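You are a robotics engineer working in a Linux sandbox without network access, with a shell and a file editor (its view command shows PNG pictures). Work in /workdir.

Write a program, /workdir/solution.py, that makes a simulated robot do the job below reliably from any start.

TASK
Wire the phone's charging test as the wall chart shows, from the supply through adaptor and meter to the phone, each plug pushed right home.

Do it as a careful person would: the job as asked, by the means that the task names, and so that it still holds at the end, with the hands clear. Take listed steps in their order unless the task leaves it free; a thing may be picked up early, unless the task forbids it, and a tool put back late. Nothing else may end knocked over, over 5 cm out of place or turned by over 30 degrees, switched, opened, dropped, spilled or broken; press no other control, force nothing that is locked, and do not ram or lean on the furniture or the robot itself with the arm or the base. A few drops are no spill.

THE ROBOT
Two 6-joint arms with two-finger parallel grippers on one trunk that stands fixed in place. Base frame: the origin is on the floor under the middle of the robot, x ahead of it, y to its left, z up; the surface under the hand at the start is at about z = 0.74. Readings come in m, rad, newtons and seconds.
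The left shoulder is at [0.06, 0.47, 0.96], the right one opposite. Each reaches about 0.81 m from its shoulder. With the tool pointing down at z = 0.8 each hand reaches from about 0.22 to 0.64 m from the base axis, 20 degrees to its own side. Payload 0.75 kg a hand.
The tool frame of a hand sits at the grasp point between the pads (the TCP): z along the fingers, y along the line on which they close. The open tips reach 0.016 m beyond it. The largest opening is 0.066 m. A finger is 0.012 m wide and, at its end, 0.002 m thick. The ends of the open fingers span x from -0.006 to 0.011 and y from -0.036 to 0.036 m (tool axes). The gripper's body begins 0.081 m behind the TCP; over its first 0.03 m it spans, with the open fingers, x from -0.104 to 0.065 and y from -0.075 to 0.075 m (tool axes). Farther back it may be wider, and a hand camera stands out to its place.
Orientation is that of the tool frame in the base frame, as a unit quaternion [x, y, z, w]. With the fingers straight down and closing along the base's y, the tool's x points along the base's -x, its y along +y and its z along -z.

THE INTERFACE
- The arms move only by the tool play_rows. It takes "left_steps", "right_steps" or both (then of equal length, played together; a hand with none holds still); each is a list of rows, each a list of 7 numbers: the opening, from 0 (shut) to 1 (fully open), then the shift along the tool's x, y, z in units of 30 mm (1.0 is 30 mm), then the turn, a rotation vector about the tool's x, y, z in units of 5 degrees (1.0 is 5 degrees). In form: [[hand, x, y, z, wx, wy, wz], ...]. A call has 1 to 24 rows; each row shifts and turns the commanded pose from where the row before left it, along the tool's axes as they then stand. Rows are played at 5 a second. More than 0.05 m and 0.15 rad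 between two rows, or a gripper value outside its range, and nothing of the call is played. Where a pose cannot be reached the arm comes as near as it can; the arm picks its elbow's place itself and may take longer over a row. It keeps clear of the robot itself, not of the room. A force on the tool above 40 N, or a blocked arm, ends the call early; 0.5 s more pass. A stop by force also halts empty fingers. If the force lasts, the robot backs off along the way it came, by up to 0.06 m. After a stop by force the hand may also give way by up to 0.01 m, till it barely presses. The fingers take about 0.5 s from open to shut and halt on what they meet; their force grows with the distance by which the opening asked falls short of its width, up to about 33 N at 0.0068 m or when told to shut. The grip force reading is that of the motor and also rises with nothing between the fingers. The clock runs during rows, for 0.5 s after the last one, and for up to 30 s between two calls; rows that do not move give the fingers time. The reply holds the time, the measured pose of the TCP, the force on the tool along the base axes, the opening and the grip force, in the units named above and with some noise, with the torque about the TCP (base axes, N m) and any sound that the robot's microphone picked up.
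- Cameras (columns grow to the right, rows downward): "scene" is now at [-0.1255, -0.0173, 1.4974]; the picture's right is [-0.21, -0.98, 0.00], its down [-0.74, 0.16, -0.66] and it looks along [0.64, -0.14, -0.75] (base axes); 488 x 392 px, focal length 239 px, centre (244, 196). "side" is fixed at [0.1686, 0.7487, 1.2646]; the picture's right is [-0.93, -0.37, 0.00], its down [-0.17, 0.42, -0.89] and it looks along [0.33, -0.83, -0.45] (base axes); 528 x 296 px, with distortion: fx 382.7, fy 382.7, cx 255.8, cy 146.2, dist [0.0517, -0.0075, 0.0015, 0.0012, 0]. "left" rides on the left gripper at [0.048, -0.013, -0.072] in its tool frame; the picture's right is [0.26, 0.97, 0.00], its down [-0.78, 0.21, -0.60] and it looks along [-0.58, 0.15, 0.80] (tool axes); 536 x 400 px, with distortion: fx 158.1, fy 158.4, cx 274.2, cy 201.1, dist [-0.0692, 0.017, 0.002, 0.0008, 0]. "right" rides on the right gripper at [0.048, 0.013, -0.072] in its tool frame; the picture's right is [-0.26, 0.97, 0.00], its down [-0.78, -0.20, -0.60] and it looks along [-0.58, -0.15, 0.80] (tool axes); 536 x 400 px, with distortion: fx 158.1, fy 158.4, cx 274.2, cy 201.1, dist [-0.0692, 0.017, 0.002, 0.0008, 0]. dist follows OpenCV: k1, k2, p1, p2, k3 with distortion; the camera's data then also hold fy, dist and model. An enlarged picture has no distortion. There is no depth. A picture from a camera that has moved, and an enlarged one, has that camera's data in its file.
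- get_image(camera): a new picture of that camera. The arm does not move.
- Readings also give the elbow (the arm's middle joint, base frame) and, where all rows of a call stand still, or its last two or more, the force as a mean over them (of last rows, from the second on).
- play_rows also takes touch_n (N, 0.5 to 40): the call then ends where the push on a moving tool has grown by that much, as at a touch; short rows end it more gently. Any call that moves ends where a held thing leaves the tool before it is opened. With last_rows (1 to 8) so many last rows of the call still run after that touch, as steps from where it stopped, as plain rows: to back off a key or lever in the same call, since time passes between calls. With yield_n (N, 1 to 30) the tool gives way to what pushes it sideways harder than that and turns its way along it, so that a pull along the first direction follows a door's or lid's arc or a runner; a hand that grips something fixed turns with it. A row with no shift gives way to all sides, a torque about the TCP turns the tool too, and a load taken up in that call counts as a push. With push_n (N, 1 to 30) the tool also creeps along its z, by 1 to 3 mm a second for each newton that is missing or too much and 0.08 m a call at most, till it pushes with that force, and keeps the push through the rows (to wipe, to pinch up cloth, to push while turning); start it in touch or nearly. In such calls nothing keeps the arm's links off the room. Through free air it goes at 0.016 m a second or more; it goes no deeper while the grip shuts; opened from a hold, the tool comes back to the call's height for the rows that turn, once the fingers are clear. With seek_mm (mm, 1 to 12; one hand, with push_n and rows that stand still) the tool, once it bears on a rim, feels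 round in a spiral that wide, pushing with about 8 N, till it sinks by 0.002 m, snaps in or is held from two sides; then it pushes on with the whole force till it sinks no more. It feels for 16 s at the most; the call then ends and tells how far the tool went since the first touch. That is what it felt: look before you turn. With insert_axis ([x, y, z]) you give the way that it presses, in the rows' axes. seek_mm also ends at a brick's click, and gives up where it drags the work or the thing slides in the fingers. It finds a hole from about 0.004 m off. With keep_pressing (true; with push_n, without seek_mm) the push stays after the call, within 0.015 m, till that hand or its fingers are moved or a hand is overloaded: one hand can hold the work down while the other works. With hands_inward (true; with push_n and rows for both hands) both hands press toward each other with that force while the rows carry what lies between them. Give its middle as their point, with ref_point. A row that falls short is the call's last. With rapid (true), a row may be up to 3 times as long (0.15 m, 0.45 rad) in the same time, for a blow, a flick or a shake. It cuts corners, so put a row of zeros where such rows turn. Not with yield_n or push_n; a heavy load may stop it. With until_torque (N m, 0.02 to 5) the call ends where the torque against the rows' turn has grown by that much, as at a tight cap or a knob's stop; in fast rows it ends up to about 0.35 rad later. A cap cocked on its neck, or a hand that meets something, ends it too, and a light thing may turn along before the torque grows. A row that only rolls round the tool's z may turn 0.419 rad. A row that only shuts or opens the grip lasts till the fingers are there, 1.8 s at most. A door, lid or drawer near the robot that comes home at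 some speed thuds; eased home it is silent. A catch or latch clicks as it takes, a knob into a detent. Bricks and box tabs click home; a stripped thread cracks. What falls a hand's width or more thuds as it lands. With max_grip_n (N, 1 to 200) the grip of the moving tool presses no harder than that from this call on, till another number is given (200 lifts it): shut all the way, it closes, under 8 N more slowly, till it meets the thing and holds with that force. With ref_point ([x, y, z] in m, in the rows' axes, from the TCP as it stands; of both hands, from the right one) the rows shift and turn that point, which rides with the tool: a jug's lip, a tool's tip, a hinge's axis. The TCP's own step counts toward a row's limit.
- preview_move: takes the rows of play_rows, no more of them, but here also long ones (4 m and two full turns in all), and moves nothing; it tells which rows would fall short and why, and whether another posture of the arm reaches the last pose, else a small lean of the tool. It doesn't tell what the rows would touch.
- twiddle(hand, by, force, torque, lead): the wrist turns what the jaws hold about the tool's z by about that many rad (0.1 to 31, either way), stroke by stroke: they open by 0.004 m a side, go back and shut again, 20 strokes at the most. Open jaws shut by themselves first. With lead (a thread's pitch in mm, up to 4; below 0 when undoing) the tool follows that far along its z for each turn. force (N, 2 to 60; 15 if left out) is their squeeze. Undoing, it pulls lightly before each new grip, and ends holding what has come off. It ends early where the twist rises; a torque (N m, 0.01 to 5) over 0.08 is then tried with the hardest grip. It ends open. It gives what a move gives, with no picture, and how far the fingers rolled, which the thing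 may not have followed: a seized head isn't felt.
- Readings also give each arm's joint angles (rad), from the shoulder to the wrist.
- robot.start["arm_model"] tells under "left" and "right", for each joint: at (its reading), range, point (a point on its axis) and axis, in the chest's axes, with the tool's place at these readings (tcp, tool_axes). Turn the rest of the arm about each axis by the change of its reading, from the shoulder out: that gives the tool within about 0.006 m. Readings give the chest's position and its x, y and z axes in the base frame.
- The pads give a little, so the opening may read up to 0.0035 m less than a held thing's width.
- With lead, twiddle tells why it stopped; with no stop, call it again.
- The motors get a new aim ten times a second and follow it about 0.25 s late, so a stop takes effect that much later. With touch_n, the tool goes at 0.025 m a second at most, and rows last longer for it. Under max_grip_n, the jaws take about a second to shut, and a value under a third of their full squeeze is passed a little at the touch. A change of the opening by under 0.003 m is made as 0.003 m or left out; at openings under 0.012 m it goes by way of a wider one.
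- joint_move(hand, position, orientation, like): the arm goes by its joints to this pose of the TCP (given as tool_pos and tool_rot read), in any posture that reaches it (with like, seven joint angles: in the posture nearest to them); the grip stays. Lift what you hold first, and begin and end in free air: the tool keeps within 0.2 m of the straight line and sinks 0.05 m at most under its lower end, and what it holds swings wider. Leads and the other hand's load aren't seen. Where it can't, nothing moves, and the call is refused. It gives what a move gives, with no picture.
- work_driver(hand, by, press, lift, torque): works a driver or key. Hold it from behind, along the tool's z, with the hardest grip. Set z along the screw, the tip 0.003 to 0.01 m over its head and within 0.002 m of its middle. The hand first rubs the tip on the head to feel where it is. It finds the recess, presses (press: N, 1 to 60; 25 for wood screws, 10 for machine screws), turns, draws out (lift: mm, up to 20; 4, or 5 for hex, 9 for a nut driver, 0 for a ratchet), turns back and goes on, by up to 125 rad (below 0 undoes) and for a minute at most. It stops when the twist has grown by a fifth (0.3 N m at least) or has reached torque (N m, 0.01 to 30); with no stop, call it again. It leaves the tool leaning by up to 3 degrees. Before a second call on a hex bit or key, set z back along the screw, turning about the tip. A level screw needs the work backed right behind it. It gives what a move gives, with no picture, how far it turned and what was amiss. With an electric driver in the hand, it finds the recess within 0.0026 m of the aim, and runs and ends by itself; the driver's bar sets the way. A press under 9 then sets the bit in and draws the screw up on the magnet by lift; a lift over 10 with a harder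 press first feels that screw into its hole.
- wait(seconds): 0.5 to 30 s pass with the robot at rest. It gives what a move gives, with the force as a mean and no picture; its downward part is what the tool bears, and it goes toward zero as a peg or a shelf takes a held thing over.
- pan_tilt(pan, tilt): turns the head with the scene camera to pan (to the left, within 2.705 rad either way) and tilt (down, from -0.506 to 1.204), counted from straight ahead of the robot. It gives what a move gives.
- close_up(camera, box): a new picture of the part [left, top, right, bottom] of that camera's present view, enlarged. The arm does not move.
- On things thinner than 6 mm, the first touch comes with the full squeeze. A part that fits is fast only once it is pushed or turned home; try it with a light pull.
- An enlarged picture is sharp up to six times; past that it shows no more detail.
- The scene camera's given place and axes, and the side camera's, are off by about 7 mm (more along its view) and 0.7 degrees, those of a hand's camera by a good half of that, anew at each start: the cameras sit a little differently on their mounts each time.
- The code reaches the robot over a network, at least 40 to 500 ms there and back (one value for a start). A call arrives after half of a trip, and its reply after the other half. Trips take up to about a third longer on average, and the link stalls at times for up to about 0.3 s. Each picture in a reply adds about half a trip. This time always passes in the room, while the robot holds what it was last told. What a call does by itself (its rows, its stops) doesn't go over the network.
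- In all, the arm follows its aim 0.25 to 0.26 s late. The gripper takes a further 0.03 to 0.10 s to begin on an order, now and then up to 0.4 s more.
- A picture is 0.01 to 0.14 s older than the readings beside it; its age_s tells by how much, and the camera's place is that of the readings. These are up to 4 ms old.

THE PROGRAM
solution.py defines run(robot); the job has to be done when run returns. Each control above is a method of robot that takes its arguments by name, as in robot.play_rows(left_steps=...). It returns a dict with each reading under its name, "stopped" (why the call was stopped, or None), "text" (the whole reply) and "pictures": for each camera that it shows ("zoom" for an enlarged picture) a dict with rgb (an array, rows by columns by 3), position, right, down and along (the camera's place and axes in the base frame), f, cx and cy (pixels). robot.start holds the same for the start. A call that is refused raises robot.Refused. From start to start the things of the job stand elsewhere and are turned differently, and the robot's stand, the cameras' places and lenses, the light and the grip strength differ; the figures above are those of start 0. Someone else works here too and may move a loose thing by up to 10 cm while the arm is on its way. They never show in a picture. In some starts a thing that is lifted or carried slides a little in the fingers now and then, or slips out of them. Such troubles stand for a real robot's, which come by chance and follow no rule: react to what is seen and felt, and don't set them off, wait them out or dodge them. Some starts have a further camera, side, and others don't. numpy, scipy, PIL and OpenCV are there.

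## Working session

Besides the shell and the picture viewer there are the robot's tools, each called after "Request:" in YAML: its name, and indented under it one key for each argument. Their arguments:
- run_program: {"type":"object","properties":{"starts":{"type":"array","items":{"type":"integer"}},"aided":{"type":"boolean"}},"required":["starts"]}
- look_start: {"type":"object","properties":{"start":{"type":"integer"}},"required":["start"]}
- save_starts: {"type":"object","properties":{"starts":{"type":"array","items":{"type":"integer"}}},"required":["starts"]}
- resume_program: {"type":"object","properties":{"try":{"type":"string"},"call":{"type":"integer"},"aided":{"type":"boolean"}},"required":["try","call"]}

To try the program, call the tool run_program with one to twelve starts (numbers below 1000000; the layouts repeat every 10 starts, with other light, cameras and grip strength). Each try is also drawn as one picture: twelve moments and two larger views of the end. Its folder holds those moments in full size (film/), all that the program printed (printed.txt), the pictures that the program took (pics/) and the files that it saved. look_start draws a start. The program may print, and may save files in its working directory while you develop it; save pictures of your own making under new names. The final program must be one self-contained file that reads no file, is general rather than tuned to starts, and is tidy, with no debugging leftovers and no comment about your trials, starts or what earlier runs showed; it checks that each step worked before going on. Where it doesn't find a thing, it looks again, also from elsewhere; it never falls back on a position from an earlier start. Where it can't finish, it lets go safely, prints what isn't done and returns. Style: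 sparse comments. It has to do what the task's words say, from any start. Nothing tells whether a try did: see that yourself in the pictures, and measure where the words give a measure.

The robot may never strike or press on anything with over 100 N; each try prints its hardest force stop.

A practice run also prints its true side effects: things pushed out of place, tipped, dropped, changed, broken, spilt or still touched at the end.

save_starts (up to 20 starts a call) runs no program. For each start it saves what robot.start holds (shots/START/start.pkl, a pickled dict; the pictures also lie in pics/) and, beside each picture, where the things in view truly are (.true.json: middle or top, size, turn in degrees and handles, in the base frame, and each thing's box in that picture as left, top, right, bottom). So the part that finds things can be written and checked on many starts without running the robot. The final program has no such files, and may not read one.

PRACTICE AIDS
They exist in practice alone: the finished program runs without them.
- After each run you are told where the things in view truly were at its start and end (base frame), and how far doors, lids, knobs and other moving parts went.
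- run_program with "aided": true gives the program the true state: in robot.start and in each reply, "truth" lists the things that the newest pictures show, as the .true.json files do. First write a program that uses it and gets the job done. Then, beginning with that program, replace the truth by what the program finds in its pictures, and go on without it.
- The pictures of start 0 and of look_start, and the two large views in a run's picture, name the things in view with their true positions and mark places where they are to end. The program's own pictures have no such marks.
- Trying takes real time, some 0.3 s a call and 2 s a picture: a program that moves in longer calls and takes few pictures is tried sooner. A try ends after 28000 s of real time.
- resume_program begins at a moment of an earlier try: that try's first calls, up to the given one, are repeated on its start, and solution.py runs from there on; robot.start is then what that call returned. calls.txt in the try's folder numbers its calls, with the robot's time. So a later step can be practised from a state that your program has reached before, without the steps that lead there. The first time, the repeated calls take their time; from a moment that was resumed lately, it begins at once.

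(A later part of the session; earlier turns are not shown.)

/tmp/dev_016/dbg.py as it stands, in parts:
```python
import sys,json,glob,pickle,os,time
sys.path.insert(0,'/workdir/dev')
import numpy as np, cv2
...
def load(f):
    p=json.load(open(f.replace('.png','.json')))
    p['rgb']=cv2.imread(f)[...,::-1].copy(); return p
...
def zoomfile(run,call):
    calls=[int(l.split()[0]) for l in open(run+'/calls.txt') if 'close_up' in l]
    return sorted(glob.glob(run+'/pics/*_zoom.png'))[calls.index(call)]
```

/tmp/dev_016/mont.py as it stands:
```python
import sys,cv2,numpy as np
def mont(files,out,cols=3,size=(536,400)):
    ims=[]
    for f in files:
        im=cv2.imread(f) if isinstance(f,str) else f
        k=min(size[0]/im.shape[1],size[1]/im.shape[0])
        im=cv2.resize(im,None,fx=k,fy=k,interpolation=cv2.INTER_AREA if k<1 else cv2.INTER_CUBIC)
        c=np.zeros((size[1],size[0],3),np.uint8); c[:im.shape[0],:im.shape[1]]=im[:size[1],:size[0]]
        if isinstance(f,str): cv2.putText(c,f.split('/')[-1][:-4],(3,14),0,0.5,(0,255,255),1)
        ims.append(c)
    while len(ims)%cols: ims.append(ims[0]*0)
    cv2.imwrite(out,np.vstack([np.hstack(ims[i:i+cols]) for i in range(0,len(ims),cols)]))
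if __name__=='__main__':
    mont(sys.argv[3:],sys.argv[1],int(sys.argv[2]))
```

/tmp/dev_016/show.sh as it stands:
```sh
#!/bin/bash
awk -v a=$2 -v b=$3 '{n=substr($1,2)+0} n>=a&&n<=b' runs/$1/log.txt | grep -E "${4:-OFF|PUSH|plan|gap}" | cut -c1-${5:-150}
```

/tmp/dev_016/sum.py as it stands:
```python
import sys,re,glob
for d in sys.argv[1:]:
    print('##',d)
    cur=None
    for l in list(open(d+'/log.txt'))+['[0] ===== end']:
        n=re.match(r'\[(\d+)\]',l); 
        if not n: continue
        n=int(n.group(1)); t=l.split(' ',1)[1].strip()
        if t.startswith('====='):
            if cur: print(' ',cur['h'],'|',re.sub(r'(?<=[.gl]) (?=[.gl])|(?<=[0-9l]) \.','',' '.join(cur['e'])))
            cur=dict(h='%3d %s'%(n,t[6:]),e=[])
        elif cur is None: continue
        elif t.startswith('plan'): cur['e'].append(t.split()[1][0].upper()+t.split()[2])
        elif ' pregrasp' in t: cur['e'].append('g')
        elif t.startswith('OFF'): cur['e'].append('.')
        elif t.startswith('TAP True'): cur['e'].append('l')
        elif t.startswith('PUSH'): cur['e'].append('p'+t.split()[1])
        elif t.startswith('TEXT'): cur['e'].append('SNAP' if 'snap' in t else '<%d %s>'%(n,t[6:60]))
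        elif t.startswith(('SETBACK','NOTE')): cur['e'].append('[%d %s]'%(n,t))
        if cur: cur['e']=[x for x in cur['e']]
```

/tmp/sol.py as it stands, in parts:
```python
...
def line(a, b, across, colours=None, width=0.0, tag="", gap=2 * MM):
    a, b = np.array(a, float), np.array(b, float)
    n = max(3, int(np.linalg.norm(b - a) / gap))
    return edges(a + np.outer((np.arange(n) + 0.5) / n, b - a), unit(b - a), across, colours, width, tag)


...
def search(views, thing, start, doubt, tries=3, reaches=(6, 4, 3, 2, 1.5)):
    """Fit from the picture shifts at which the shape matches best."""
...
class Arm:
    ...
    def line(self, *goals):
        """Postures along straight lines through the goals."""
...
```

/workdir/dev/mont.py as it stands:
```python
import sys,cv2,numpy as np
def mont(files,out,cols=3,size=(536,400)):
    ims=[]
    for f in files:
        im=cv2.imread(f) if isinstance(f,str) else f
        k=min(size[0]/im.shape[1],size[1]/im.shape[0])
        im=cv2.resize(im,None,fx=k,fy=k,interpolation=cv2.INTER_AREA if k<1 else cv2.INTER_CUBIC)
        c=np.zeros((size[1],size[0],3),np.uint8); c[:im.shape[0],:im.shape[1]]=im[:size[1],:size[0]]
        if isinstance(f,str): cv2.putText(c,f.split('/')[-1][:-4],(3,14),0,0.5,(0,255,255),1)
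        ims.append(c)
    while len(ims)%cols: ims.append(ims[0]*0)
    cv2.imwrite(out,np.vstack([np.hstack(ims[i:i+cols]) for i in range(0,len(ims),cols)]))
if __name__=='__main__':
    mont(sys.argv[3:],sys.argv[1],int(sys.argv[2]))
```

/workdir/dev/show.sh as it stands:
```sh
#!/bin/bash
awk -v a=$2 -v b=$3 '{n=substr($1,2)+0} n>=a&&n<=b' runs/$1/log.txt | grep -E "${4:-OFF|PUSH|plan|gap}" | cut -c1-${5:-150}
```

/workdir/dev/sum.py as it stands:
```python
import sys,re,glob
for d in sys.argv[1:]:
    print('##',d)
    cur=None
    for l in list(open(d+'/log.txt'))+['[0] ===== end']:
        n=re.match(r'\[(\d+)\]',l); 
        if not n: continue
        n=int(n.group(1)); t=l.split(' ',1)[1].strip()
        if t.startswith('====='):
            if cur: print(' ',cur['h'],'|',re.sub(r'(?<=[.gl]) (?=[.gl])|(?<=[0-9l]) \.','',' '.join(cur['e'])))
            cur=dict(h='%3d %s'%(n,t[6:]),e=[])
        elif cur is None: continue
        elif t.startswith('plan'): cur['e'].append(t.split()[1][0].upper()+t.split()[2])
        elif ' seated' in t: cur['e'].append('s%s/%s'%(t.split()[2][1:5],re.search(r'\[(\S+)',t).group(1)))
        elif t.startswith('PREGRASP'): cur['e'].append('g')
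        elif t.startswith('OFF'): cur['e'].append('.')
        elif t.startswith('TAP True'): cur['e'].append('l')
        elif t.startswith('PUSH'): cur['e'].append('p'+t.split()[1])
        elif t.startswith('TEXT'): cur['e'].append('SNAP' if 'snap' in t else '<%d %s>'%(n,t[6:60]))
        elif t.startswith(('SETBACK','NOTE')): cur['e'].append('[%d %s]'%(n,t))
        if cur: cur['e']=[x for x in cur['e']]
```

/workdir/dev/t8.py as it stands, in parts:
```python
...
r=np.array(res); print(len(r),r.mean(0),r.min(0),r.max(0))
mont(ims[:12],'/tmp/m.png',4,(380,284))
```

Request:
run_program:
  starts: [12,13,10,15]

```text
start 12: the program ran to its end; ended at 548 s after 378 calls; force stops 0; side effects: none; picture: runs/017_start12/film.png
truly, at the start (base frame, m): black lead middle [0.317, 0.26, 0.743]; black test plug middle [0.417, 0.329, 0.745], turned -74.0 degrees; black test plug middle [0.437, 0.252, 0.745], turned -77.0 degrees; red lead middle [0.319, 0.166, 0.744]; red test plug middle [0.441, 0.178, 0.745], turned -102.0 degrees; red test plug middle [0.42, 0.1, 0.745], turned -108.0 degrees; white lead middle [0.371, 0.062, 0.742]; white wide plug middle [0.489, 0.074, 0.744], turned -103.0 degrees; white narrow plug middle [0.468, -0.003, 0.744], turned -104.0 degrees; green lead middle [0.38, -0.149, 0.742]; green wide plug middle [0.486, -0.098, 0.744], turned -84.0 degrees; green narrow plug middle [0.494, -0.177, 0.744], turned -84.0 degrees
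truly, at the end (base frame, m): black lead middle [0.433, 0.317, 0.762]; black test plug middle [0.519, 0.23, 0.782], turned -90.0 degrees; black test plug middle [0.519, 0.392, 0.782], turned -90.0 degrees; red lead middle [0.41, 0.265, 0.762]; red test plug middle [0.519, 0.343, 0.782], turned -90.0 degrees; red test plug middle [0.519, 0.183, 0.782], turned -91.0 degrees; white lead middle [0.41, 0.074, 0.762]; white wide plug middle [0.518, 0.128, 0.782], turned -90.0 degrees; white narrow plug middle [0.517, 0.013, 0.782], turned -90.0 degrees; green lead middle [0.411, -0.113, 0.761]; green wide plug middle [0.517, -0.048, 0.782], turned -90.0 degrees; green narrow plug middle [0.517, -0.183, 0.782], turned -90.0 degrees
red test plug into supply +: out of the left hand's reach
All eight plugs are home.

start 13: the program ran to its end; ended at 697 s after 401 calls; force stops 2, the hardest at 40 N; side effects: none; picture: runs/017_start13/film.png
truly, at the start (base frame, m): black lead middle [0.251, 0.127, 0.743]; black test plug middle [0.329, 0.22, 0.745], turned -59.0 degrees; black test plug middle [0.37, 0.152, 0.745], turned -59.0 degrees; red lead middle [0.341, 0.048, 0.744]; red test plug middle [0.443, 0.117, 0.745], turned -75.0 degrees; red test plug middle [0.463, 0.039, 0.745], turned -75.0 degrees; white lead middle [0.27, -0.028, 0.743]; white wide plug middle [0.388, -0.023, 0.745], turned -107.0 degrees; white narrow plug middle [0.364, -0.099, 0.744], turned -108.0 degrees; green lead middle [0.365, -0.314, 0.742]; green wide plug middle [0.473, -0.266, 0.744], turned -86.0 degrees; green narrow plug middle [0.479, -0.346, 0.744], turned -86.0 degrees
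truly, at the end (base frame, m): black lead middle [0.416, 0.207, 0.774]; black test plug middle [0.519, 0.13, 0.782], turned -5.0 degrees; black test plug middle [0.519, 0.293, 0.782], turned -90.0 degrees; red lead middle [0.415, 0.145, 0.76]; red test plug middle [0.519, 0.243, 0.782], turned -90.0 degrees; red test plug middle [0.519, 0.083, 0.782], turned -90.0 degrees; white lead middle [0.422, 0.006, 0.761]; white wide plug middle [0.517, 0.028, 0.782], turned -90.0 degrees; white narrow plug middle [0.517, -0.088, 0.782], turned -90.0 degrees; green lead middle [0.411, -0.212, 0.761]; green wide plug middle [0.518, -0.148, 0.782], turned -90.0 degrees; green narrow plug middle [0.517, -0.282, 0.782], turned -91.0 degrees
white wide plug into adaptor OUT: the fingers have not closed on the plug
green narrow plug into phone IN: the fingers have not closed on the plug
green narrow plug into phone IN: the fingers have not closed on the plug
All eight plugs are home.

start 10: the program ran to its end; ended at 694 s after 449 calls; force stops 0; side effects: none; picture: runs/017_start10/film.png
truly, at the start (base frame, m): black lead middle [0.261, 0.118, 0.744]; black test plug middle [0.349, 0.214, 0.745], turned -56.0 degrees; black test plug middle [0.375, 0.131, 0.745], turned -60.0 degrees; red lead middle [0.298, 0.027, 0.744]; red test plug middle [0.423, 0.025, 0.745], turned -107.0 degrees; red test plug middle [0.391, -0.05, 0.745], turned -112.0 degrees; white lead middle [0.33, -0.081, 0.742]; white wide plug middle [0.448, -0.077, 0.744], turned -108.0 degrees; white narrow plug middle [0.423, -0.153, 0.744], turned -108.0 degrees; green lead middle [0.263, -0.268, 0.742]; green wide plug middle [0.367, -0.212, 0.744], turned -82.0 degrees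; green narrow plug middle [0.378, -0.292, 0.744], turned -82.0 degrees
truly, at the end (base frame, m): black lead middle [0.361, 0.162, 0.76]; black test plug middle [0.469, 0.243, 0.782], turned -90.0 degrees; black test plug middle [0.469, 0.08, 0.782], turned -90.0 degrees; red lead middle [0.377, 0.116, 0.766]; red test plug middle [0.469, 0.033, 0.782], turned -90.0 degrees; red test plug middle [0.469, 0.193, 0.782], turned -90.0 degrees; white lead middle [0.36, -0.078, 0.761]; white wide plug middle [0.467, -0.023, 0.782], turned -90.0 degrees; white narrow plug middle [0.467, -0.138, 0.782], turned -90.0 degrees; green lead middle [0.361, -0.263, 0.762]; green wide plug middle [0.467, -0.198, 0.782], turned -89.0 degrees; green narrow plug middle [0.467, -0.332, 0.782], turned -90.0 degrees
black test plug into supply -: the plug has shifted too far in the fingers
All eight plugs are home.

start 15: the program ran to its end; ended at 585 s after 406 calls; force stops 0; side effects: none; picture: runs/017_start15/film.png
truly, at the start (base frame, m): black lead middle [0.254, 0.143, 0.743]; black test plug middle [0.375, 0.16, 0.745], turned -101.0 degrees; black test plug middle [0.359, 0.081, 0.745], turned -101.0 degrees; red lead middle [0.343, 0.041, 0.744]; red test plug middle [0.459, 0.067, 0.745], turned -94.0 degrees; red test plug middle [0.453, -0.013, 0.745], turned -94.0 degrees; white lead middle [0.338, -0.167, 0.743]; white wide plug middle [0.414, -0.075, 0.744], turned -60.0 degrees; white narrow plug middle [0.451, -0.145, 0.744], turned -60.0 degrees; green lead middle [0.386, -0.232, 0.743]; green wide plug middle [0.505, -0.232, 0.744], turned -110.0 degrees; green narrow plug middle [0.477, -0.307, 0.744], turned -110.0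 degrees
truly, at the end (base frame, m): black lead middle [0.425, 0.199, 0.773]; black test plug middle [0.519, 0.129, 0.782], turned -95.0 degrees; black test plug middle [0.517, 0.292, 0.782], turned -90.0 degrees; red lead middle [0.458, 0.266, 0.768]; red test plug middle [0.517, 0.313, 0.746], turned -175.0 degrees; red test plug middle [0.519, 0.243, 0.782], turned -90.0 degrees; white lead middle [0.414, -0.048, 0.759]; white wide plug middle [0.517, 0.027, 0.782], turned -90.0 degrees; white narrow plug middle [0.517, -0.088, 0.782], turned -90.0 degrees; green lead middle [0.432, -0.184, 0.757]; green wide plug middle [0.501, -0.215, 0.744], turned -155.0 degrees; green narrow plug middle [0.517, -0.282, 0.782], turned -91.0 degrees
black test plug into adaptor -: the plug has shifted too far in the fingers
red test plug into adaptor +: there is no way to take the plug
red test plug into adaptor +: there is no way to take the plug
red test plug into adaptor +: there is no way to take the plug
red test plug into adaptor +: there is no way to take the plug
red test plug into adaptor +: there is no way to take the plug
red test plug into adaptor +: there is no way to take the plug
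red test plug into adaptor +: there is no way to take the plug
red test plug into adaptor +: there is no way to take the plug
green wide plug into meter OUT: there is no way to take the plug
green wide plug into meter OUT: there is no way to take the plug
green wide plug into meter OUT: there is no way to take the plug
green wide plug into meter OUT: there is no way to take the plug
green wide plug into meter OUT: there is no way to take the plug
green wide plug into meter OUT: there is no way to take the plug
green wide plug into meter OUT: there is no way to take the plug
green wide plug into meter OUT: there is no way to take the plug
Not done: red test plug into adaptor +; green wide plug into meter OUT
```

```bash
cd /workdir; python3 dev/sum.py runs/017* | cut -c1-260 | uniq -f1
```

```text
## runs/017_start10
   16 black test supply - | L40 gg....l.l. p8 p11l. p8 p11l. p8 p11l. p8 p11l. p8 p11l. p8 p11l. p8 p11l.l. p8 p11l.l. p8 p11 [118 SETBACK the plug has shifted too far in the fingers]
  118 black test supply - | s0.34/1.87 L35 gg....l. p8 p11 SNAP p14 s0.82/0.93
  161 black test adaptor - | L40 gg....l. p8 p11 SNAP p14 s0.87/1.43
  201 red test supply + | L35 gg....l. p8 p11 SNAP p14 s0.78/1.11
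  241 red test adaptor + | L50 gg....l. p8 p11 SNAP p14 s0.88/1.48
  282 white wide adaptor OUT | R40 g....l. p8 p11 SNAP p14 s0.94/0.049
  320 white narrow meter IN | R40 gg....l.l. p8 p11 p14 SNAP p17 s0.84/-0.037
  364 green wide meter OUT | R40 gg....l. p8 p11 SNAP p14 s0.86/0.26
  404 green narrow phone IN | R40 gg....l. p8 SNAP p11 s0.82/1.32
  441 check | s0.83/1.01 s0.86/1.19 s0.79/1.11 s0.87/1.47 s0.93/0.068 s0.84/-0.242 s0.86/0.037 s0.80/1.50
## runs/017_start12
   16 black test supply - | L50 g....l. p8 p11 p14 p17 p20 p23 p26 s0.83/1.18
   62 black test adaptor - | L40 g....l. p8 p11 SNAP p14 s0.76/0.97
  101 red test supply + | L50 g. <120 heard: thud)> [122 SETBACK out of the left hand's reach]
  122 red test supply + | s0.42/2.02 L50 g....l. p8 p11 p14 p17 p20 SNAP p23 s0.79/0.89
  166 red test adaptor + | L50 gg....l. p8 p11 p14 p17 p20 SNAP p23 s0.77/1.41
  213 white wide adaptor OUT | L40 g....l. p8 p11 SNAP p14 s0.91/0.263
  251 white narrow meter IN | L40 g....l. p8 p11 p14 SNAP p17 s0.83/0.392
  291 green wide meter OUT | R40 g....l. p8 p11 SNAP p14 s0.93/-0.031
  329 green narrow phone IN | R40 gg....l.l. p8 p11 SNAP p14 s0.80/0.085
  370 check | s0.78/0.83 s0.74/1.17 s0.74/0.670 s0.78/1.27 s0.92/0.191 s0.82/0.348 s0.92/-0.123 s0.81/0.072
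## runs/017_start13
   16 black test supply - | L40 g....l.l. p8 p11 p14 SNAP p17 s0.79/0.349
   57 black test adaptor - | L35 g....l. p8 p11 p14 SNAP p17 s0.77/2.17
   98 red test supply + | L40 gg....l. p8 p11 SNAP p14 s0.78/1.32
  138 red test adaptor + | L40 gg....l. p8 p11 SNAP p14 s0.82/2.06
  178 white wide adaptor OUT | L40 g [195 SETBACK the fingers have not closed on the plug]
  195 white wide adaptor OUT | s0.37/-1.71 L35 g....l. p8 p11 SNAP p14 s0.94/1.08
  236 white narrow meter IN | R35 gg....l. p8 p11 p14 SNAP p17 s0.85/-0.268
  278 green wide meter OUT | R40 gg....l.l. p8 p11 SNAP p14 s0.92/-0.418
  320 green narrow phone IN | R40 gg <333 stopped in row 1 (right hand): the force on the tool p> [337 SETBACK the fingers have not closed on the plug]
  337 green narrow phone IN | s0.48/-1.52 R35 gg <351 stopped in row 1 (right hand): the force on the tool p> [355 SETBACK the fingers have not closed on the plug]
  355 green narrow phone IN | s0.52/-1.47 R45 gg....l. p8 SNAP p11 s0.83/1.67
  393 check | s0.81/0.730 s0.79/1.87 s0.77/1.08 s0.81/1.87 s0.94/1.04 s0.85/-0.392 s0.91/-0.528 s0.81/1.49
## runs/017_start15
   16 black test supply - | L40 gg....l. p8 p11 p14 SNAP p17 s0.81/-1.78
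   58 black test adaptor - | L40 g.. [85 SETBACK the plug has shifted too far in the fingers]
   85 black test adaptor - | s0.46/1.52 L45 g....l. p8 SNAP p11 s0.76/0.662
  124 red test supply + | L40 g....l. p8 p11 p14 p17 SNAP p20 s0.79/1.61
  168 red test adaptor + | [172 SETBACK there is no way to take the plug]
  172 red test adaptor + | s0.42/1.72 [178 SETBACK there is no way to take the plug]
  178 red test adaptor + | s0.40/1.23 [184 SETBACK there is no way to take the plug]
  184 red test adaptor + | s0.48/2.39 [190 SETBACK there is no way to take the plug]
  190 red test adaptor + | s0.43/1.20 [196 SETBACK there is no way to take the plug]
  196 red test adaptor + | s0.41/1.13 [202 SETBACK there is no way to take the plug]
  202 red test adaptor + | s0.49/3.36 [208 SETBACK there is no way to take the plug]
  208 red test adaptor + | s0.46/1.46 [214 SETBACK there is no way to take the plug]
  214 white wide adaptor OUT | R50 g....l.l.l. p8 p11 p14 p17 p20 <255 stopped in row 3 (right hand): the arm was blocked; th> p23 s0.91/-0.80
  262 white narrow meter IN | R40 g....l. p8 p11 SNAP p14 s0.78/-0.649
  300 green wide meter OUT | [304 SETBACK there is no way to take the plug]
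  304 green wide meter OUT | s0.60/-0.200 [309 SETBACK there is no way to take the plug]
  309 green wide meter OUT | s0.57/-0.039 [314 SETBACK there is no way to take the plug]
  314 green wide meter OUT | s0.58/-0.611 [319 SETBACK there is no way to take the plug]
  319 green wide meter OUT | s0.57/0.132 [324 SETBACK there is no way to take the plug]
  324 green wide meter OUT | s0.57/-0.428 [329 SETBACK there is no way to take the plug]
  329 green wide meter OUT | s0.62/0.027 [334 SETBACK there is no way to take the plug]
  334 green wide meter OUT | s0.58/-1.81 [339 SETBACK there is no way to take the plug]
  339 green narrow phone IN | R40 g....l.l. p8 p11l. p8 p11 p14 p17 p20 p23l.l. p8 SNAP p11 s0.79/0.72
  400 check | s0.55/1.68 s0.77/0.626 s0.79/1.62 s0.90/-0.690 s0.79/-0.017 s0.82/0.56
```

View /workdir/runs/017_start15/film.png

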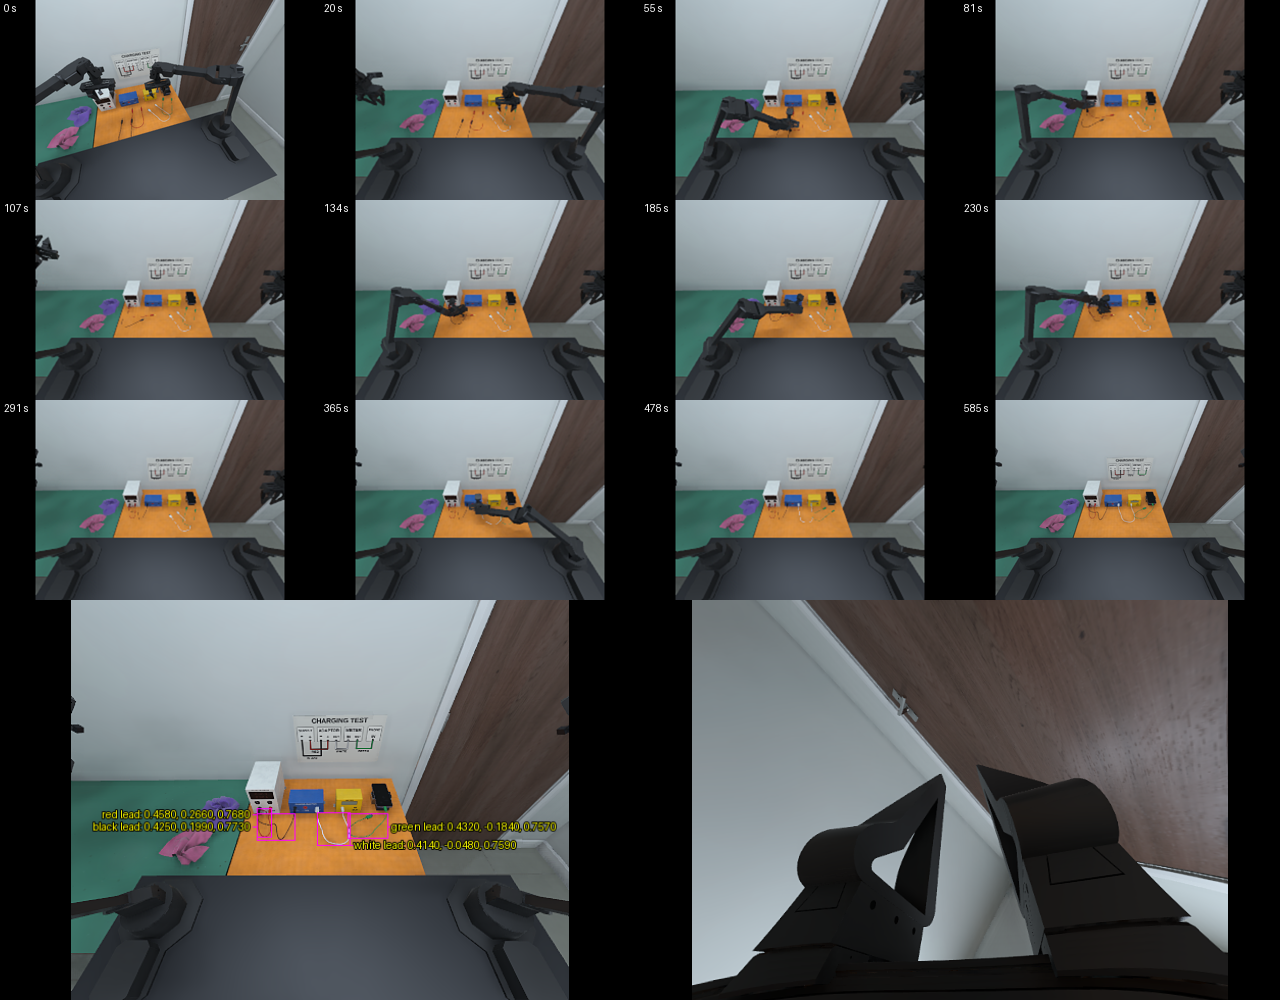

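```bash
cd /workdir; S=dev/show.sh; echo "-- 15 black supply"; $S 017_start15 44 58 'OFF|PUSH|TEXT|held' 120; echo "-- 15 black adaptor"; $S 017_start15 58 85 'OFF|plan|held|gap|PREG|sight' 130; echo "-- 15 red"; $S 017_start15 124 130 'plan|spot' 130;  $S 017_start15 168 172 'plan|spot' 130; $S 017_start15 300 304 'plan|spot' 130; echo "-- 15 white"; $S 017_start15 214 220 'plan|spot'; $S 017_start15 244 262 'OFF|PUSH|TEXT' 130; echo "-- 12 red"; $S 017_start12 101 122 'OFF|plan|held|gap|PREG|sight|TEXT|device' 130; echo "-- 13 green"; $S 017_start13 320 337 'OFF|plan|held|gap|PREG|sight|TEXT|spot' 130;  $S 017_start13 178 195 'OFF|plan|held|gap|PREG|sight|TEXT' 130; echo "-- 10 black"; $S 017_start10 16 66 'OFF|plan|held|gap|PUSH' 110
```

```text
-- 15 black supply
[44] #21 held (0.707 100) [1.38 -0.15 -1.30] [-0.07 0.18 -1.72]
[44] OFF [5.6 0.3 -0.6] [-0.10 0.06 -1.69] [-5.6 -1.9 0.6]
[45] PUSH 8
[46] #23 held (0.689 100) [-0.45 0.20 -1.02] [-1.38 2.80 0.21]
[46] OFF [9.5 0.1 -0.2] [-1.27 2.67 -0.21] [-11.4 3.3 4.4]
[47] PUSH 11
[48] #25 held (0.674 102) [-0.81 -0.26 -0.48] [0.10 0.86 0.42]
[48] OFF [13.3 -0.9 0.1] [-0.394 0.690 0.399] [-11.8 0.0 4.6]
[49] PUSH 14
[50] #27 held (0.752 103) [-0.036 -0.097 -0.439] [0.056 0.468 -0.162]
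[50] OFF [14.6 -1.0 0.1] [0.051 0.399 -0.418] [-25.3 4.1 6.9]
[51] TEXT (heard: snap)
[51] PUSH 17
[52] #29 held (0.663 104) [-0.686 -0.108 -0.750] [1.19 0.34 -0.14]
[52] OFF [15.0 -1.5 0.1] [1.35 0.40 -0.64] [-29.0 7.2 8.5]
-- 15 black adaptor
[62] plan left 40 0.7 [0.63 0.52 2.26 -0.76 -0.43 0.40] [0.80 0.72 1.56 2.13 -0.56 -1.51]
[66] #34 sight (0.947 127) [-0.98 -2.08 -3.02] [43.6 1.6 0.4]
[69] #35 sight (0.878 128) [0.22 0.00 2.07] [38.4 0.2 -0.0]
[69] PREGRASP [-0.6 -1.4 12.5] [-0.202 -0.001 -0.285]
[71] gap 10.9 [-4.6 3.6 3.5]
[73] #36 held (0.866 92) [-0.349 -0.139 -0.776] [41.8 -0.0 -1.2]
[75] #37 held (0.778 92) [0.224 -0.103 -0.143] [-0.047 0.379 -0.224]
[75] OFF [-41.5 0.6 68.4] [-0.23 -0.94 0.17] [-4.3 4.3 3.1]
[78] #39 held (0.787 92) [-0.329 0.104 0.053] [0.090 0.333 0.140]
[78] OFF [-19.7 -1.8 -1.2] [-0.115 -0.430 0.111] [-5.8 4.1 3.7]
-- 15 red
[127] #64 spot (0.9 112) 1.27 test [0.436 0.057 0.745] -84.9
[128] #65 spot (0.547 132) 0.86 test [0.526 0.265 0.745] -99.2
[128] plan left 40 0.695 [0.62 0.73 1.75 1.38 0.52 -2.03] [0.60 0.57 1.88 -1.39 0.38 1.91]
[171] #90 spot (0.437 132) 0.84 test [0.526 0.261 0.746] -101
[172] #91 spot (0.525 132) 0.85 test [0.526 0.261 0.746] -101
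[303] #174 spot (0.909 131) 1.25 wide [0.515 -0.236 0.744] -61.9
[304] #175 spot (0.802 130) 1.14 narrow [0.486 -0.307 0.744] -53.6
-- 15 white
[214] #119 spot (0.562 132) 0.98 test [0.526 0.265 0.746] -102
[217] #120 spot (0.87 129) 1.23 narrow [0.470 -0.155 0.744] 29.7
[218] #121 spot (0.634 134) 1.26 wide [0.436 -0.083 0.744] 29.5
[218] plan right 50 2.39 [0.93 0.70 1.97 0.76 -0.47 -0.43] [1.00 1.14 0.80 2.18 -0.90 -1.64]
[244] OFF [2.07 0.68 0.97] [-0.440 -0.261 -0.368] [-14.9 -16.5 3.9]
[245] PUSH 8
[246] OFF [3.07 0.78 1.07] [-0.94 -0.53 -0.22] [-8.7 2.9 2.8]
[247] PUSH 11
[248] OFF [5.1 0.8 1.1] [-0.91 -1.98 -0.13] [-8.3 6.4 3.5]
[249] PUSH 14
[250] OFF [7.3 0.3 1.1] [-1.32 -1.31 0.28] [-19.4 -8.9 3.1]
[251] PUSH 17
[252] OFF [10.6 0.5 0.9] [-0.82 -1.00 0.23] [-18.5 -4.2 1.7]
[253] PUSH 20
[254] OFF [10.9 0.6 0.7] [-0.65 -0.94 0.02] [-10.6 14.7 -1.4]
[255] TEXT (stopped in row 3 (right hand): the arm was blocked; the commanded pose is now the measured one)
[255] PUSH 23
[256] OFF [10.6 0.5 0.8] [-0.71 -1.14 -0.14] [0.80 0.50 1.30]
-- 12 red
[105] plan left 50 0.497 [0.86 0.63 2.13 0.98 -0.58 -0.39] [0.39 0.50 2.18 0.72 -0.44 -0.38]
[109] #61 sight (0.825 129) [4.0 3.5 0.5] [3.21 -2.28 0.80]
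[112] #62 sight (0.892 128) [-1.32 -0.68 0.86] [-2.68 0.33 -0.33]
[112] PREGRASP [0.8 -2.0 15.4] [2.50 -0.59 0.04]
[114] gap 9.9 [-0.5 0.1 6.6]
[116] #63 held (0.865 95) [0.171 0.304 0.260] [0.58 1.06 1.08]
[118] #64 held (0.749 99) [-2.03 0.12 2.77] [8.1 -31.3 3.9]
[118] #65 device (0.674 229) [0.04 -1.88 1.13] [0.59 -1.65 0.73] (0.795 38) []
[118] OFF [-41.7 2.1 84.1] [7.5 -30.0 3.0] [7.0 -4.2 -7.4]
[120] TEXT (heard: thud)
-- 13 green
[323] #182 spot (0.928 131) 1.12 narrow [0.470 -0.337 0.743] -31.8
[323] plan right 40 0.249 [0.62 0.60 2.03 -1.36 0.65 2.34] [0.55 0.52 1.97 -1.57 0.34 1.98]
[326] #183 sight (0.917 131) [13.8 -4.1 -1.2] [-1.7 -3.7 -0.3]
[329] #184 sight (0.888 130) [-4.5 4.3 1.5] [2.69 1.54 0.74]
[329] PREGRASP [5.5 -1.4 12.8] [-2.85 -1.49 -0.88]
[331] #185 sight (0.847 130) [-0.58 0.24 -1.11] [0.055 0.266 0.084]
[331] PREGRASP [1.6 1.9 16.4] [0.190 -0.431 -0.062]
[333] TEXT (stopped in row 1 (right hand): the force on the tool passed its limit at 40 N (the readings are from after the stop); 
[333] gap 18.5 [0.00 -0.90 -0.90]
[182] plan left 40 1.03 [0.88 0.75 1.73 -1.61 0.30 2.07] [0.93 0.98 1.04 -0.78 0.85 1.54]
[186] #105 sight (0.865 126) [-12.2 -3.6 14.7] [3.7 7.9 -0.3]
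[189] #106 sight (0.855 132) [1.4 1.1 -4.5] [0.37 0.83 1.81]
[189] PREGRASP [-2.0 -0.4 18.3] [-0.23 -0.63 -1.52]
[191] gap 0 [-1.40 1.60 2.20]
-- 10 black
[20] plan left 40 0.257 [1.11 0.63 1.95 -0.93 0.92 2.42] [0.70 0.49 2.04 -1.49 0.43 2.05]
[31] gap 10.1 [-2.2 -1.2 9.8]
[33] #12 held (0.873 102) [-1.48 0.08 1.19] [-0.223 -0.382 0.334]
[35] #13 held (0.857 100) [0.157 0.125 0.157] [-0.039 -0.470 0.100]
[35] OFF [-37.7 2.3 76.4] [-5.9 0.8 3.0] [5.5 -6.7 -4.5]
[38] #15 held (0.854 100) [0.079 -0.045 -0.199] [-0.034 0.145 -0.084]
[38] OFF [-19.3 0.6 -2.7] [0.286 0.377 -0.102] [-6.0 4.9 3.0]
[40] #17 held (0.827 100) [0.061 -0.056 -0.009] [-0.073 -0.098 -0.152]
[40] OFF [-3.8 -1.2 -0.4] [-0.198 -0.029 -0.504] [-6.4 5.1 3.9]
[42] #19 held (0.834 100) [-0.005 -0.026 -0.000] [-0.044 0.025 -0.086]
[42] OFF [-3.44 -0.34 1.04] [0.076 -0.044 0.156] [-6.6 5.3 2.6]
[44] #21 held (0.823 100) [-0.019 -0.025 0.019] [-0.034 -0.011 -0.065]
[44] OFF [0.29 -1.87 -1.44] [0.022 0.347 -0.250] [-13.5 4.8 3.4]
[46] #23 held (0.832 100) [-0.046 -0.012 0.026] [-0.070 0.001 -0.028]
[46] OFF [0.45 -0.49 -1.06] [-0.181 0.177 0.041] [-15.5 6.4 4.9]
[47] PUSH 8
[48] #25 held (0.834 100) [0.022 -0.001 0.001] [-0.020 -0.034 0.003]
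[48] OFF [0.71 -0.62 -1.46] [-0.077 0.319 0.019] [-20.8 5.4 7.1]
[49] PUSH 11
[50] #27 held (0.83 100) [-0.012 0.022 0.022] [-0.038 -0.118 0.179]
[50] OFF [0.48 -2.06 -1.68] [-0.328 0.115 0.158] [-23.7 6.0 9.0]
[53] #29 held (0.829 100) [-0.037 0.017 0.008] [-0.055 0.023 0.069]
[53] OFF [0.39 -1.08 -1.14] [0.081 0.223 -0.266] [-12.9 5.2 2.3]
[54] PUSH 8
[55] #31 held (0.823 101) [-0.096 0.025 0.091] [-0.033 -0.178 0.174]
[55] OFF [0.26 -1.92 -1.38] [-0.084 0.188 0.055] [-22.4 7.2 9.9]
[56] PUSH 11
[57] #33 held (0.832 100) [0.044 0.029 -0.004] [-0.031 -0.151 0.076]
[57] OFF [0.40 -2.98 -1.76] [-0.294 0.129 0.050] [-24.4 6.2 7.8]
[60] #35 held (0.831 100) [-0.129 -0.005 0.043] [-0.013 0.160 0.009]
[60] OFF [0.235 -0.673 -0.674] [-0.583 0.232 0.537] [-14.6 4.3 6.4]
[61] PUSH 8
[62] #37 held (0.845 100) [0.115 0.012 -0.029] [-0.009 -0.229 0.017]
[62] OFF [0.47 -0.57 -1.03] [-0.315 0.049 0.291] [-20.3 7.1 8.4]
[63] PUSH 11
[64] #39 held (0.832 100) [0.083 -0.003 -0.021] [-0.026 -0.088 -0.016]
[64] OFF [0.36 -1.75 -1.34] [0.105 0.178 -0.297] [-22.6 7.5 6.0]
```

```bash
cd /workdir; cat > dev/zs.py <<'E'
import sys; sys.path.insert(0,'/workdir/dev')
from dbg import *
run='/workdir/runs/'+sys.argv[1]; ims=[]
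for c in sys.argv[3:]:
    im=cv2.imread(zoomfile(run,int(c))); im=(255*(im/255.)**0.8).astype(np.uint8); cv2.putText(im,c,(3,16),0,0.6,(0,255,255),2); ims.append(im)
mont(ims,'/tmp/m.png',int(sys.argv[2]),(500,392))
E
grep -n "close_up" runs/017_start15/calls.txt | grep scene | awk '{print $1}' | cut -d: -f2 | tr '\n' ' '; python3 dev/zs.py 017_start15 3 17 59 86 125 169 301
```

```text
(no output)
```

View /tmp/m.png

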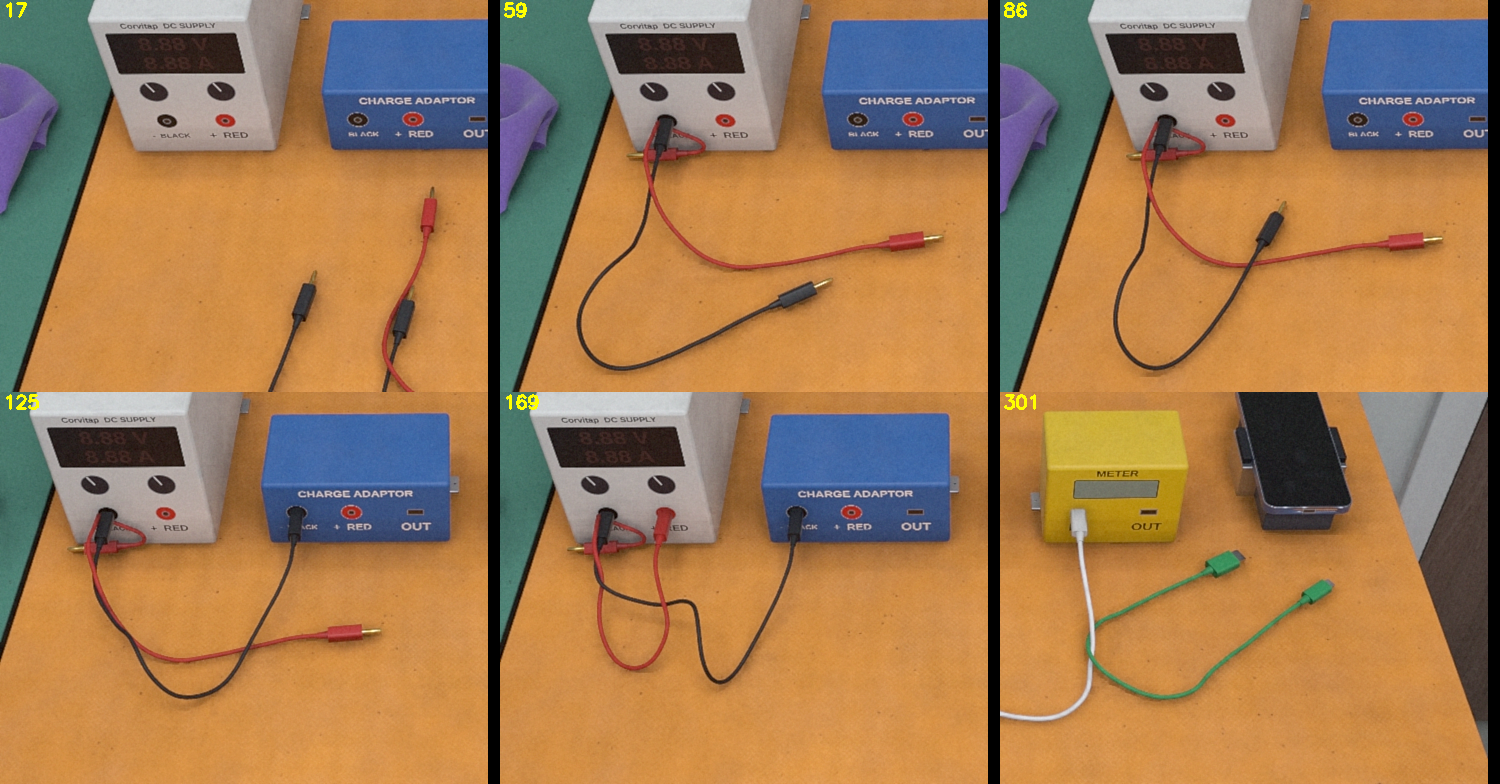

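```bash
cd /workdir; cat > dev/t9.py <<'E'
import sys; sys.path.insert(0,'/workdir/dev')
from dbg import *
COL=dict(black=(0,0,0),red=(0,0,220),white=(255,255,255),green=(0,150,0))
ims=[]
AY=[0.03,-0.02,0.20,0.085,0.08,0.077,0.126,0.184,-0.017,0.18]
for s in range(10):
    th={}
    for k in (s,s+10):
      for f in glob.glob(f'/workdir/shots/{k}/pics/*.true.json'):
        tr=json.load(open(f))
        for t in (tr if isinstance(tr,list) else tr['things']):
            if 'plug' in t['name']: th[(t['name'],round(t['centre'][1],2))]=t
    im=np.full((330,800,3),(90,170,230),np.uint8)
    def px(p): return (int(400-(p[1]-AY[s]+0.08)*1000),int(330-(p[0]-0.2)*900))
    for c in COL:
        ps=[t for (n,_),t in th.items() if n.startswith(c)]
        ends=[]
        for t in ps:
            a=np.radians(t['yaw']+90); d=np.array([np.cos(a),np.sin(a)]); p=np.array(t['centre'][:2]); L=t['size'][2]/2
            if d[0]<0: d=-d
            cv2.line(im,px(p+d*L),px(p-d*L),COL[c],9); ends.append((p-d*L,d))
        if len(ends)==2:
            (a,da),(b,db)=ends; u=np.linspace(0,1,40)[:,None]
            pts=(1-u)**3*a+3*u*(1-u)**2*(a-da*0.165)+3*u*u*(1-u)*(b-db*0.165)+u**3*b
            cv2.polylines(im,[np.array([px(p) for p in pts])],False,COL[c],3)
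    cv2.putText(im,str(s),(5,30),0,1,(255,0,0),2); ims.append(im)
mont(ims,'/tmp/m.png',3,(520,215))
E
python3 dev/t9.py; dev/show.sh 017_start15 16 36 'plan|gap|held|spot' 130
```

```text
[19] #7 spot (0.911 128) 1.18 test [0.377 0.067 0.745] -10.1
[20] #8 spot (0.406 126) 0.58 test [0.231 0.569 0.746] -1.37
[20] plan left 40 0.486 [1.14 0.69 1.82 -1.27 0.58 2.05] [0.51 0.55 1.93 -1.47 0.32 1.86]
[31] gap 11.2 [-0.80 2.30 3.20]
[33] #12 held (0.836 104) [0.95 -0.54 0.02] [-0.577 0.775 0.036]
[35] #13 held (0.754 102) [0.282 0.030 0.239] [0.007 -0.683 -0.170]
```

View /tmp/m.png

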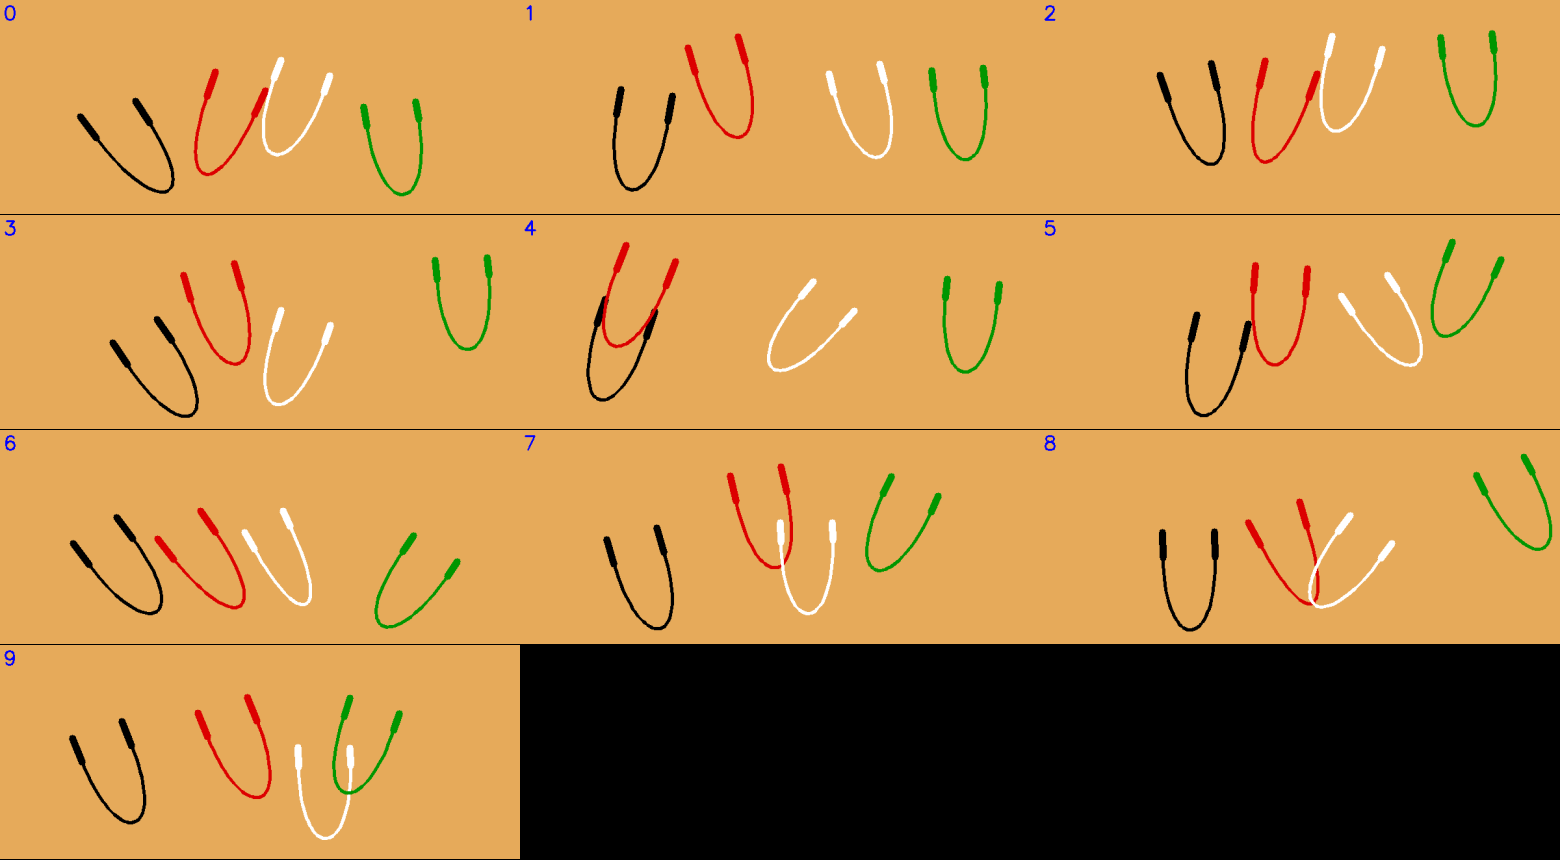

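```bash
cd /workdir; python3 - <<'E'
import pickle,numpy as np,re,glob
np.set_printoptions(precision=1,suppress=True,linewidth=170)
M=pickle.load(open('runs/017_start13/moves.pkl','rb'))
for m in M:
    if 187<=m['n']<=192 or 328<=m['n']<=334 or 349<=m['n']<=352 or 366<=m['n']<=370: print(m['n'],m['tool_pos']*1000,m['command'][:3,3]*1000,m['wrist_force'],round(float(m['opening'])*1000,1),None if m['expected'] is None else (m['q']-m['expected'])*1000)
for r in sorted(glob.glob('runs/017*')):
    last=None;seq=None
    for l in list(open(r+'/log.txt'))+['[0] ===== a b']:
        t=l.split()
        if t[1] in('TAP','=====') and seq: print(kind,*seq); seq=None
        if t[1]=='=====' and len(t)>3: kind=t[3]
        if t[1]=='OFF':
            last=np.array(re.search(r'OFF \[(.*?)\]',l).group(1).split(),float)
            if seq: seq.append('%.1f'%last[0])
        if t[1]=='PUSH' and not seq: seq=[last]
E
cd runs/017_start13; python3 /workdir/dev/mont.py /tmp/m.png 2 s105* s106* s183* s185*
```

```text
187 [446.   77.2 803.1] [449.2  71.9 810.8] [-5.6  7.7  2.3] 32.8 [ 0.6 -1.1  0.2  1.1  1.4  6.1]
188 [448.6  76.9 784.9] [451.8  69.4 794. ] [-4.7  8.   4.3] 32.8 [ 1.   3.1 -2.5  3.8  6.7  1.3]
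190 [449.5  75.9 768.5] [451.9  70.8 774.8] [-3.5  6.4  5.2] 33.0 [ -0.4  -1.5  -3.5   4.5   0.4 -10.4]
191 [449.5  75.7 768.4] [451.9  70.8 774.8] [-1.4  1.6  2.2] 0.0 [-0.4 -1.1 -1.1  1.1  0.4 -1.1]
192 [449.4  75.6 768.3] [451.9  70.8 774.8] [-2.   3.5  2.4] 12.0 [-0.4  0.9 -3.1  3.1  0.4 -1.1]
328 [ 484.4 -326.3  773.6] [ 489.9 -321.4  778.9] [-5.6 -4.   4.9] 27.8 [ 1.   2.5 -2.5  5.7  3.2 -4.7]
330 [ 482.1 -322.6  777.1] [ 485.4 -318.4  781.4] [-4.  -2.5  4.1] 27.8 [ 0.4  3.2 -5.8 -5.2  0.5  5.2]
332 [ 481.  -324.1  762.1] [ 485.2 -322.   764.4] [-9.3 -4.2 11.4] 28.5 [-0.1 -6.1  1.  -1.2  1.  -2.5]
333 [ 480.5 -326.   762.2] [ 480.5 -326.   762.2] [ 0.  -0.9 -0.9] 18.5 None
334 [ 480.6 -326.   762.2] [ 480.5 -326.   762.2] [-1.5 -1.4  2.1] 30.5 [0. 0. 0. 0. 0. 3.]
350 [ 480.9 -329.4  762.1] [ 486.4 -327.3  765.5] [-7.9 -1.3  9.2] 28.3 [-0.8 -1.6 -0.9 -0.8  9.   1.7]
351 [ 481.  -330.6  762.5] [ 481.  -330.6  762.5] [ 0.3 -1.1 -0.7] 19.5 None
352 [ 481.3 -329.7  762.4] [ 481.  -330.6  762.5] [-0.2  1.1  1.4] 31.5 [ 1.  0.  0. -5. -1.  7.]
367 [ 476.7 -322.   773.8] [ 482.2 -319.7  778.3] [-5.4 -2.8  4.5] 28.5 [ 3.9  1.3 -2.6  3.  -7.3  0.1]
369 [ 478.4 -321.9  759.6] [ 483.8 -319.6  762. ] [-9.4 -2.8 12.8] 29.5 [-2.8 -5.8  1.7  4.2  3.3 -7.2]
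370 [ 479.3 -323.5  759.6] [ 483.8 -319.6  762. ] [-8.7 -3.9 10.3] 11.5 [-2.1  2.9 -0.9 -5.9 -5.9  5.9]
test [ 0.5 -0.5 -1.1] 0.7 0.5
test [ 0.4 -1.1 -1.1] 0.3 0.4
test [ 0.2 -0.7 -0.7] 0.5 0.4
test [ 0.2 -1.2 -0.3] 0.5 0.4
test [ 0.3 -1.2 -0.1] 0.1 0.3
test [ 0.3 -0.6  0.6] 0.4 0.6
test [ 0.4 -0.2  0.9] 0.3 0.1
test [ 0.1 -0.6  1.2] 0.4 0.2
test [0.5 0.3 0.8] 0.4 0.2
test [4.1 0.3 0.3] 8.7 11.5 16.2
test [4.  0.4 0.2] 10.3 12.7 17.0
test [ 4.4 -0.1  0.1] 9.5 11.4 15.1
test [4.  0.3 0.3] 9.5 11.7 16.6
wide [2.4 0.2 0.4] 4.2 4.7 8.9
narrow [1.7 1.1 0.2] 1.8 1.7 1.8 7.6
wide [0.9 1.2 0.7] 1.2 4.1 8.5
narrow [1.1 0.7 0.5] 2.8 6.8
test [2.6 0.3 0.8] 6.5 10.2 11.5 15.0 16.9 16.7 16.8
test [ 3.1 -0.1  0.4] 8.5 11.9 17.2
test [ 3.6 -0.3  0.3] 5.9 9.7 10.8 11.4 12.2 16.0
test [4.1 0.7 0.3] 6.7 10.5 12.0 13.1 15.0 17.2
wide [-0.1 -0.8  0.3] 2.7 4.2 8.2
narrow [ 1.1 -0.8  0.3] 2.3 3.3 4.8 7.4
wide [ 3.6 -1.2 -0.4] 5.7 6.5 11.1
narrow [0.7 1.3 0.6] 1.3 3.8 7.4
test [ 2.3 -0.3  1.2] 5.7 10.1 12.4 16.9
test [2.1 0.4 0.4] 6.6 10.8 12.8 16.9
test [ 3.1 -0.3  0.3] 7.7 11.4 16.3
test [ 4.2  0.4 -0.1] 10.2 12.5 16.6
wide [ 1.5 -0.1  0.5] 3.4 4.2 8.6
narrow [ 1.1  1.2 -0.1] 1.6 1.6 4.0 7.5
wide [0.7 1.2 0.4] 1.2 4.9 9.2
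narrow [1.7 1.3 0.2] 3.3 7.1
test [ 5.6  0.3 -0.6] 9.5 13.3 14.6 15.0
test [5.8 0.8 0.4] 11.8 18.1
test [ 3.2 -0.  -0. ] 6.1 10.0 12.2 14.9 16.0
wide [2.1 0.7 1. ] 3.1 5.1 7.3 10.6 10.9 10.6
narrow [ 1.6  0.9 -0.2] 2.0 2.0 7.3
narrow [1.4 0.2 0.3] 1.2 1.2
narrow [1.4 0.9 0.1] 1.6 1.8 1.9 1.9 1.8 1.9
narrow [ 2.4 -1.6 -1. ] 4.3 8.4
```

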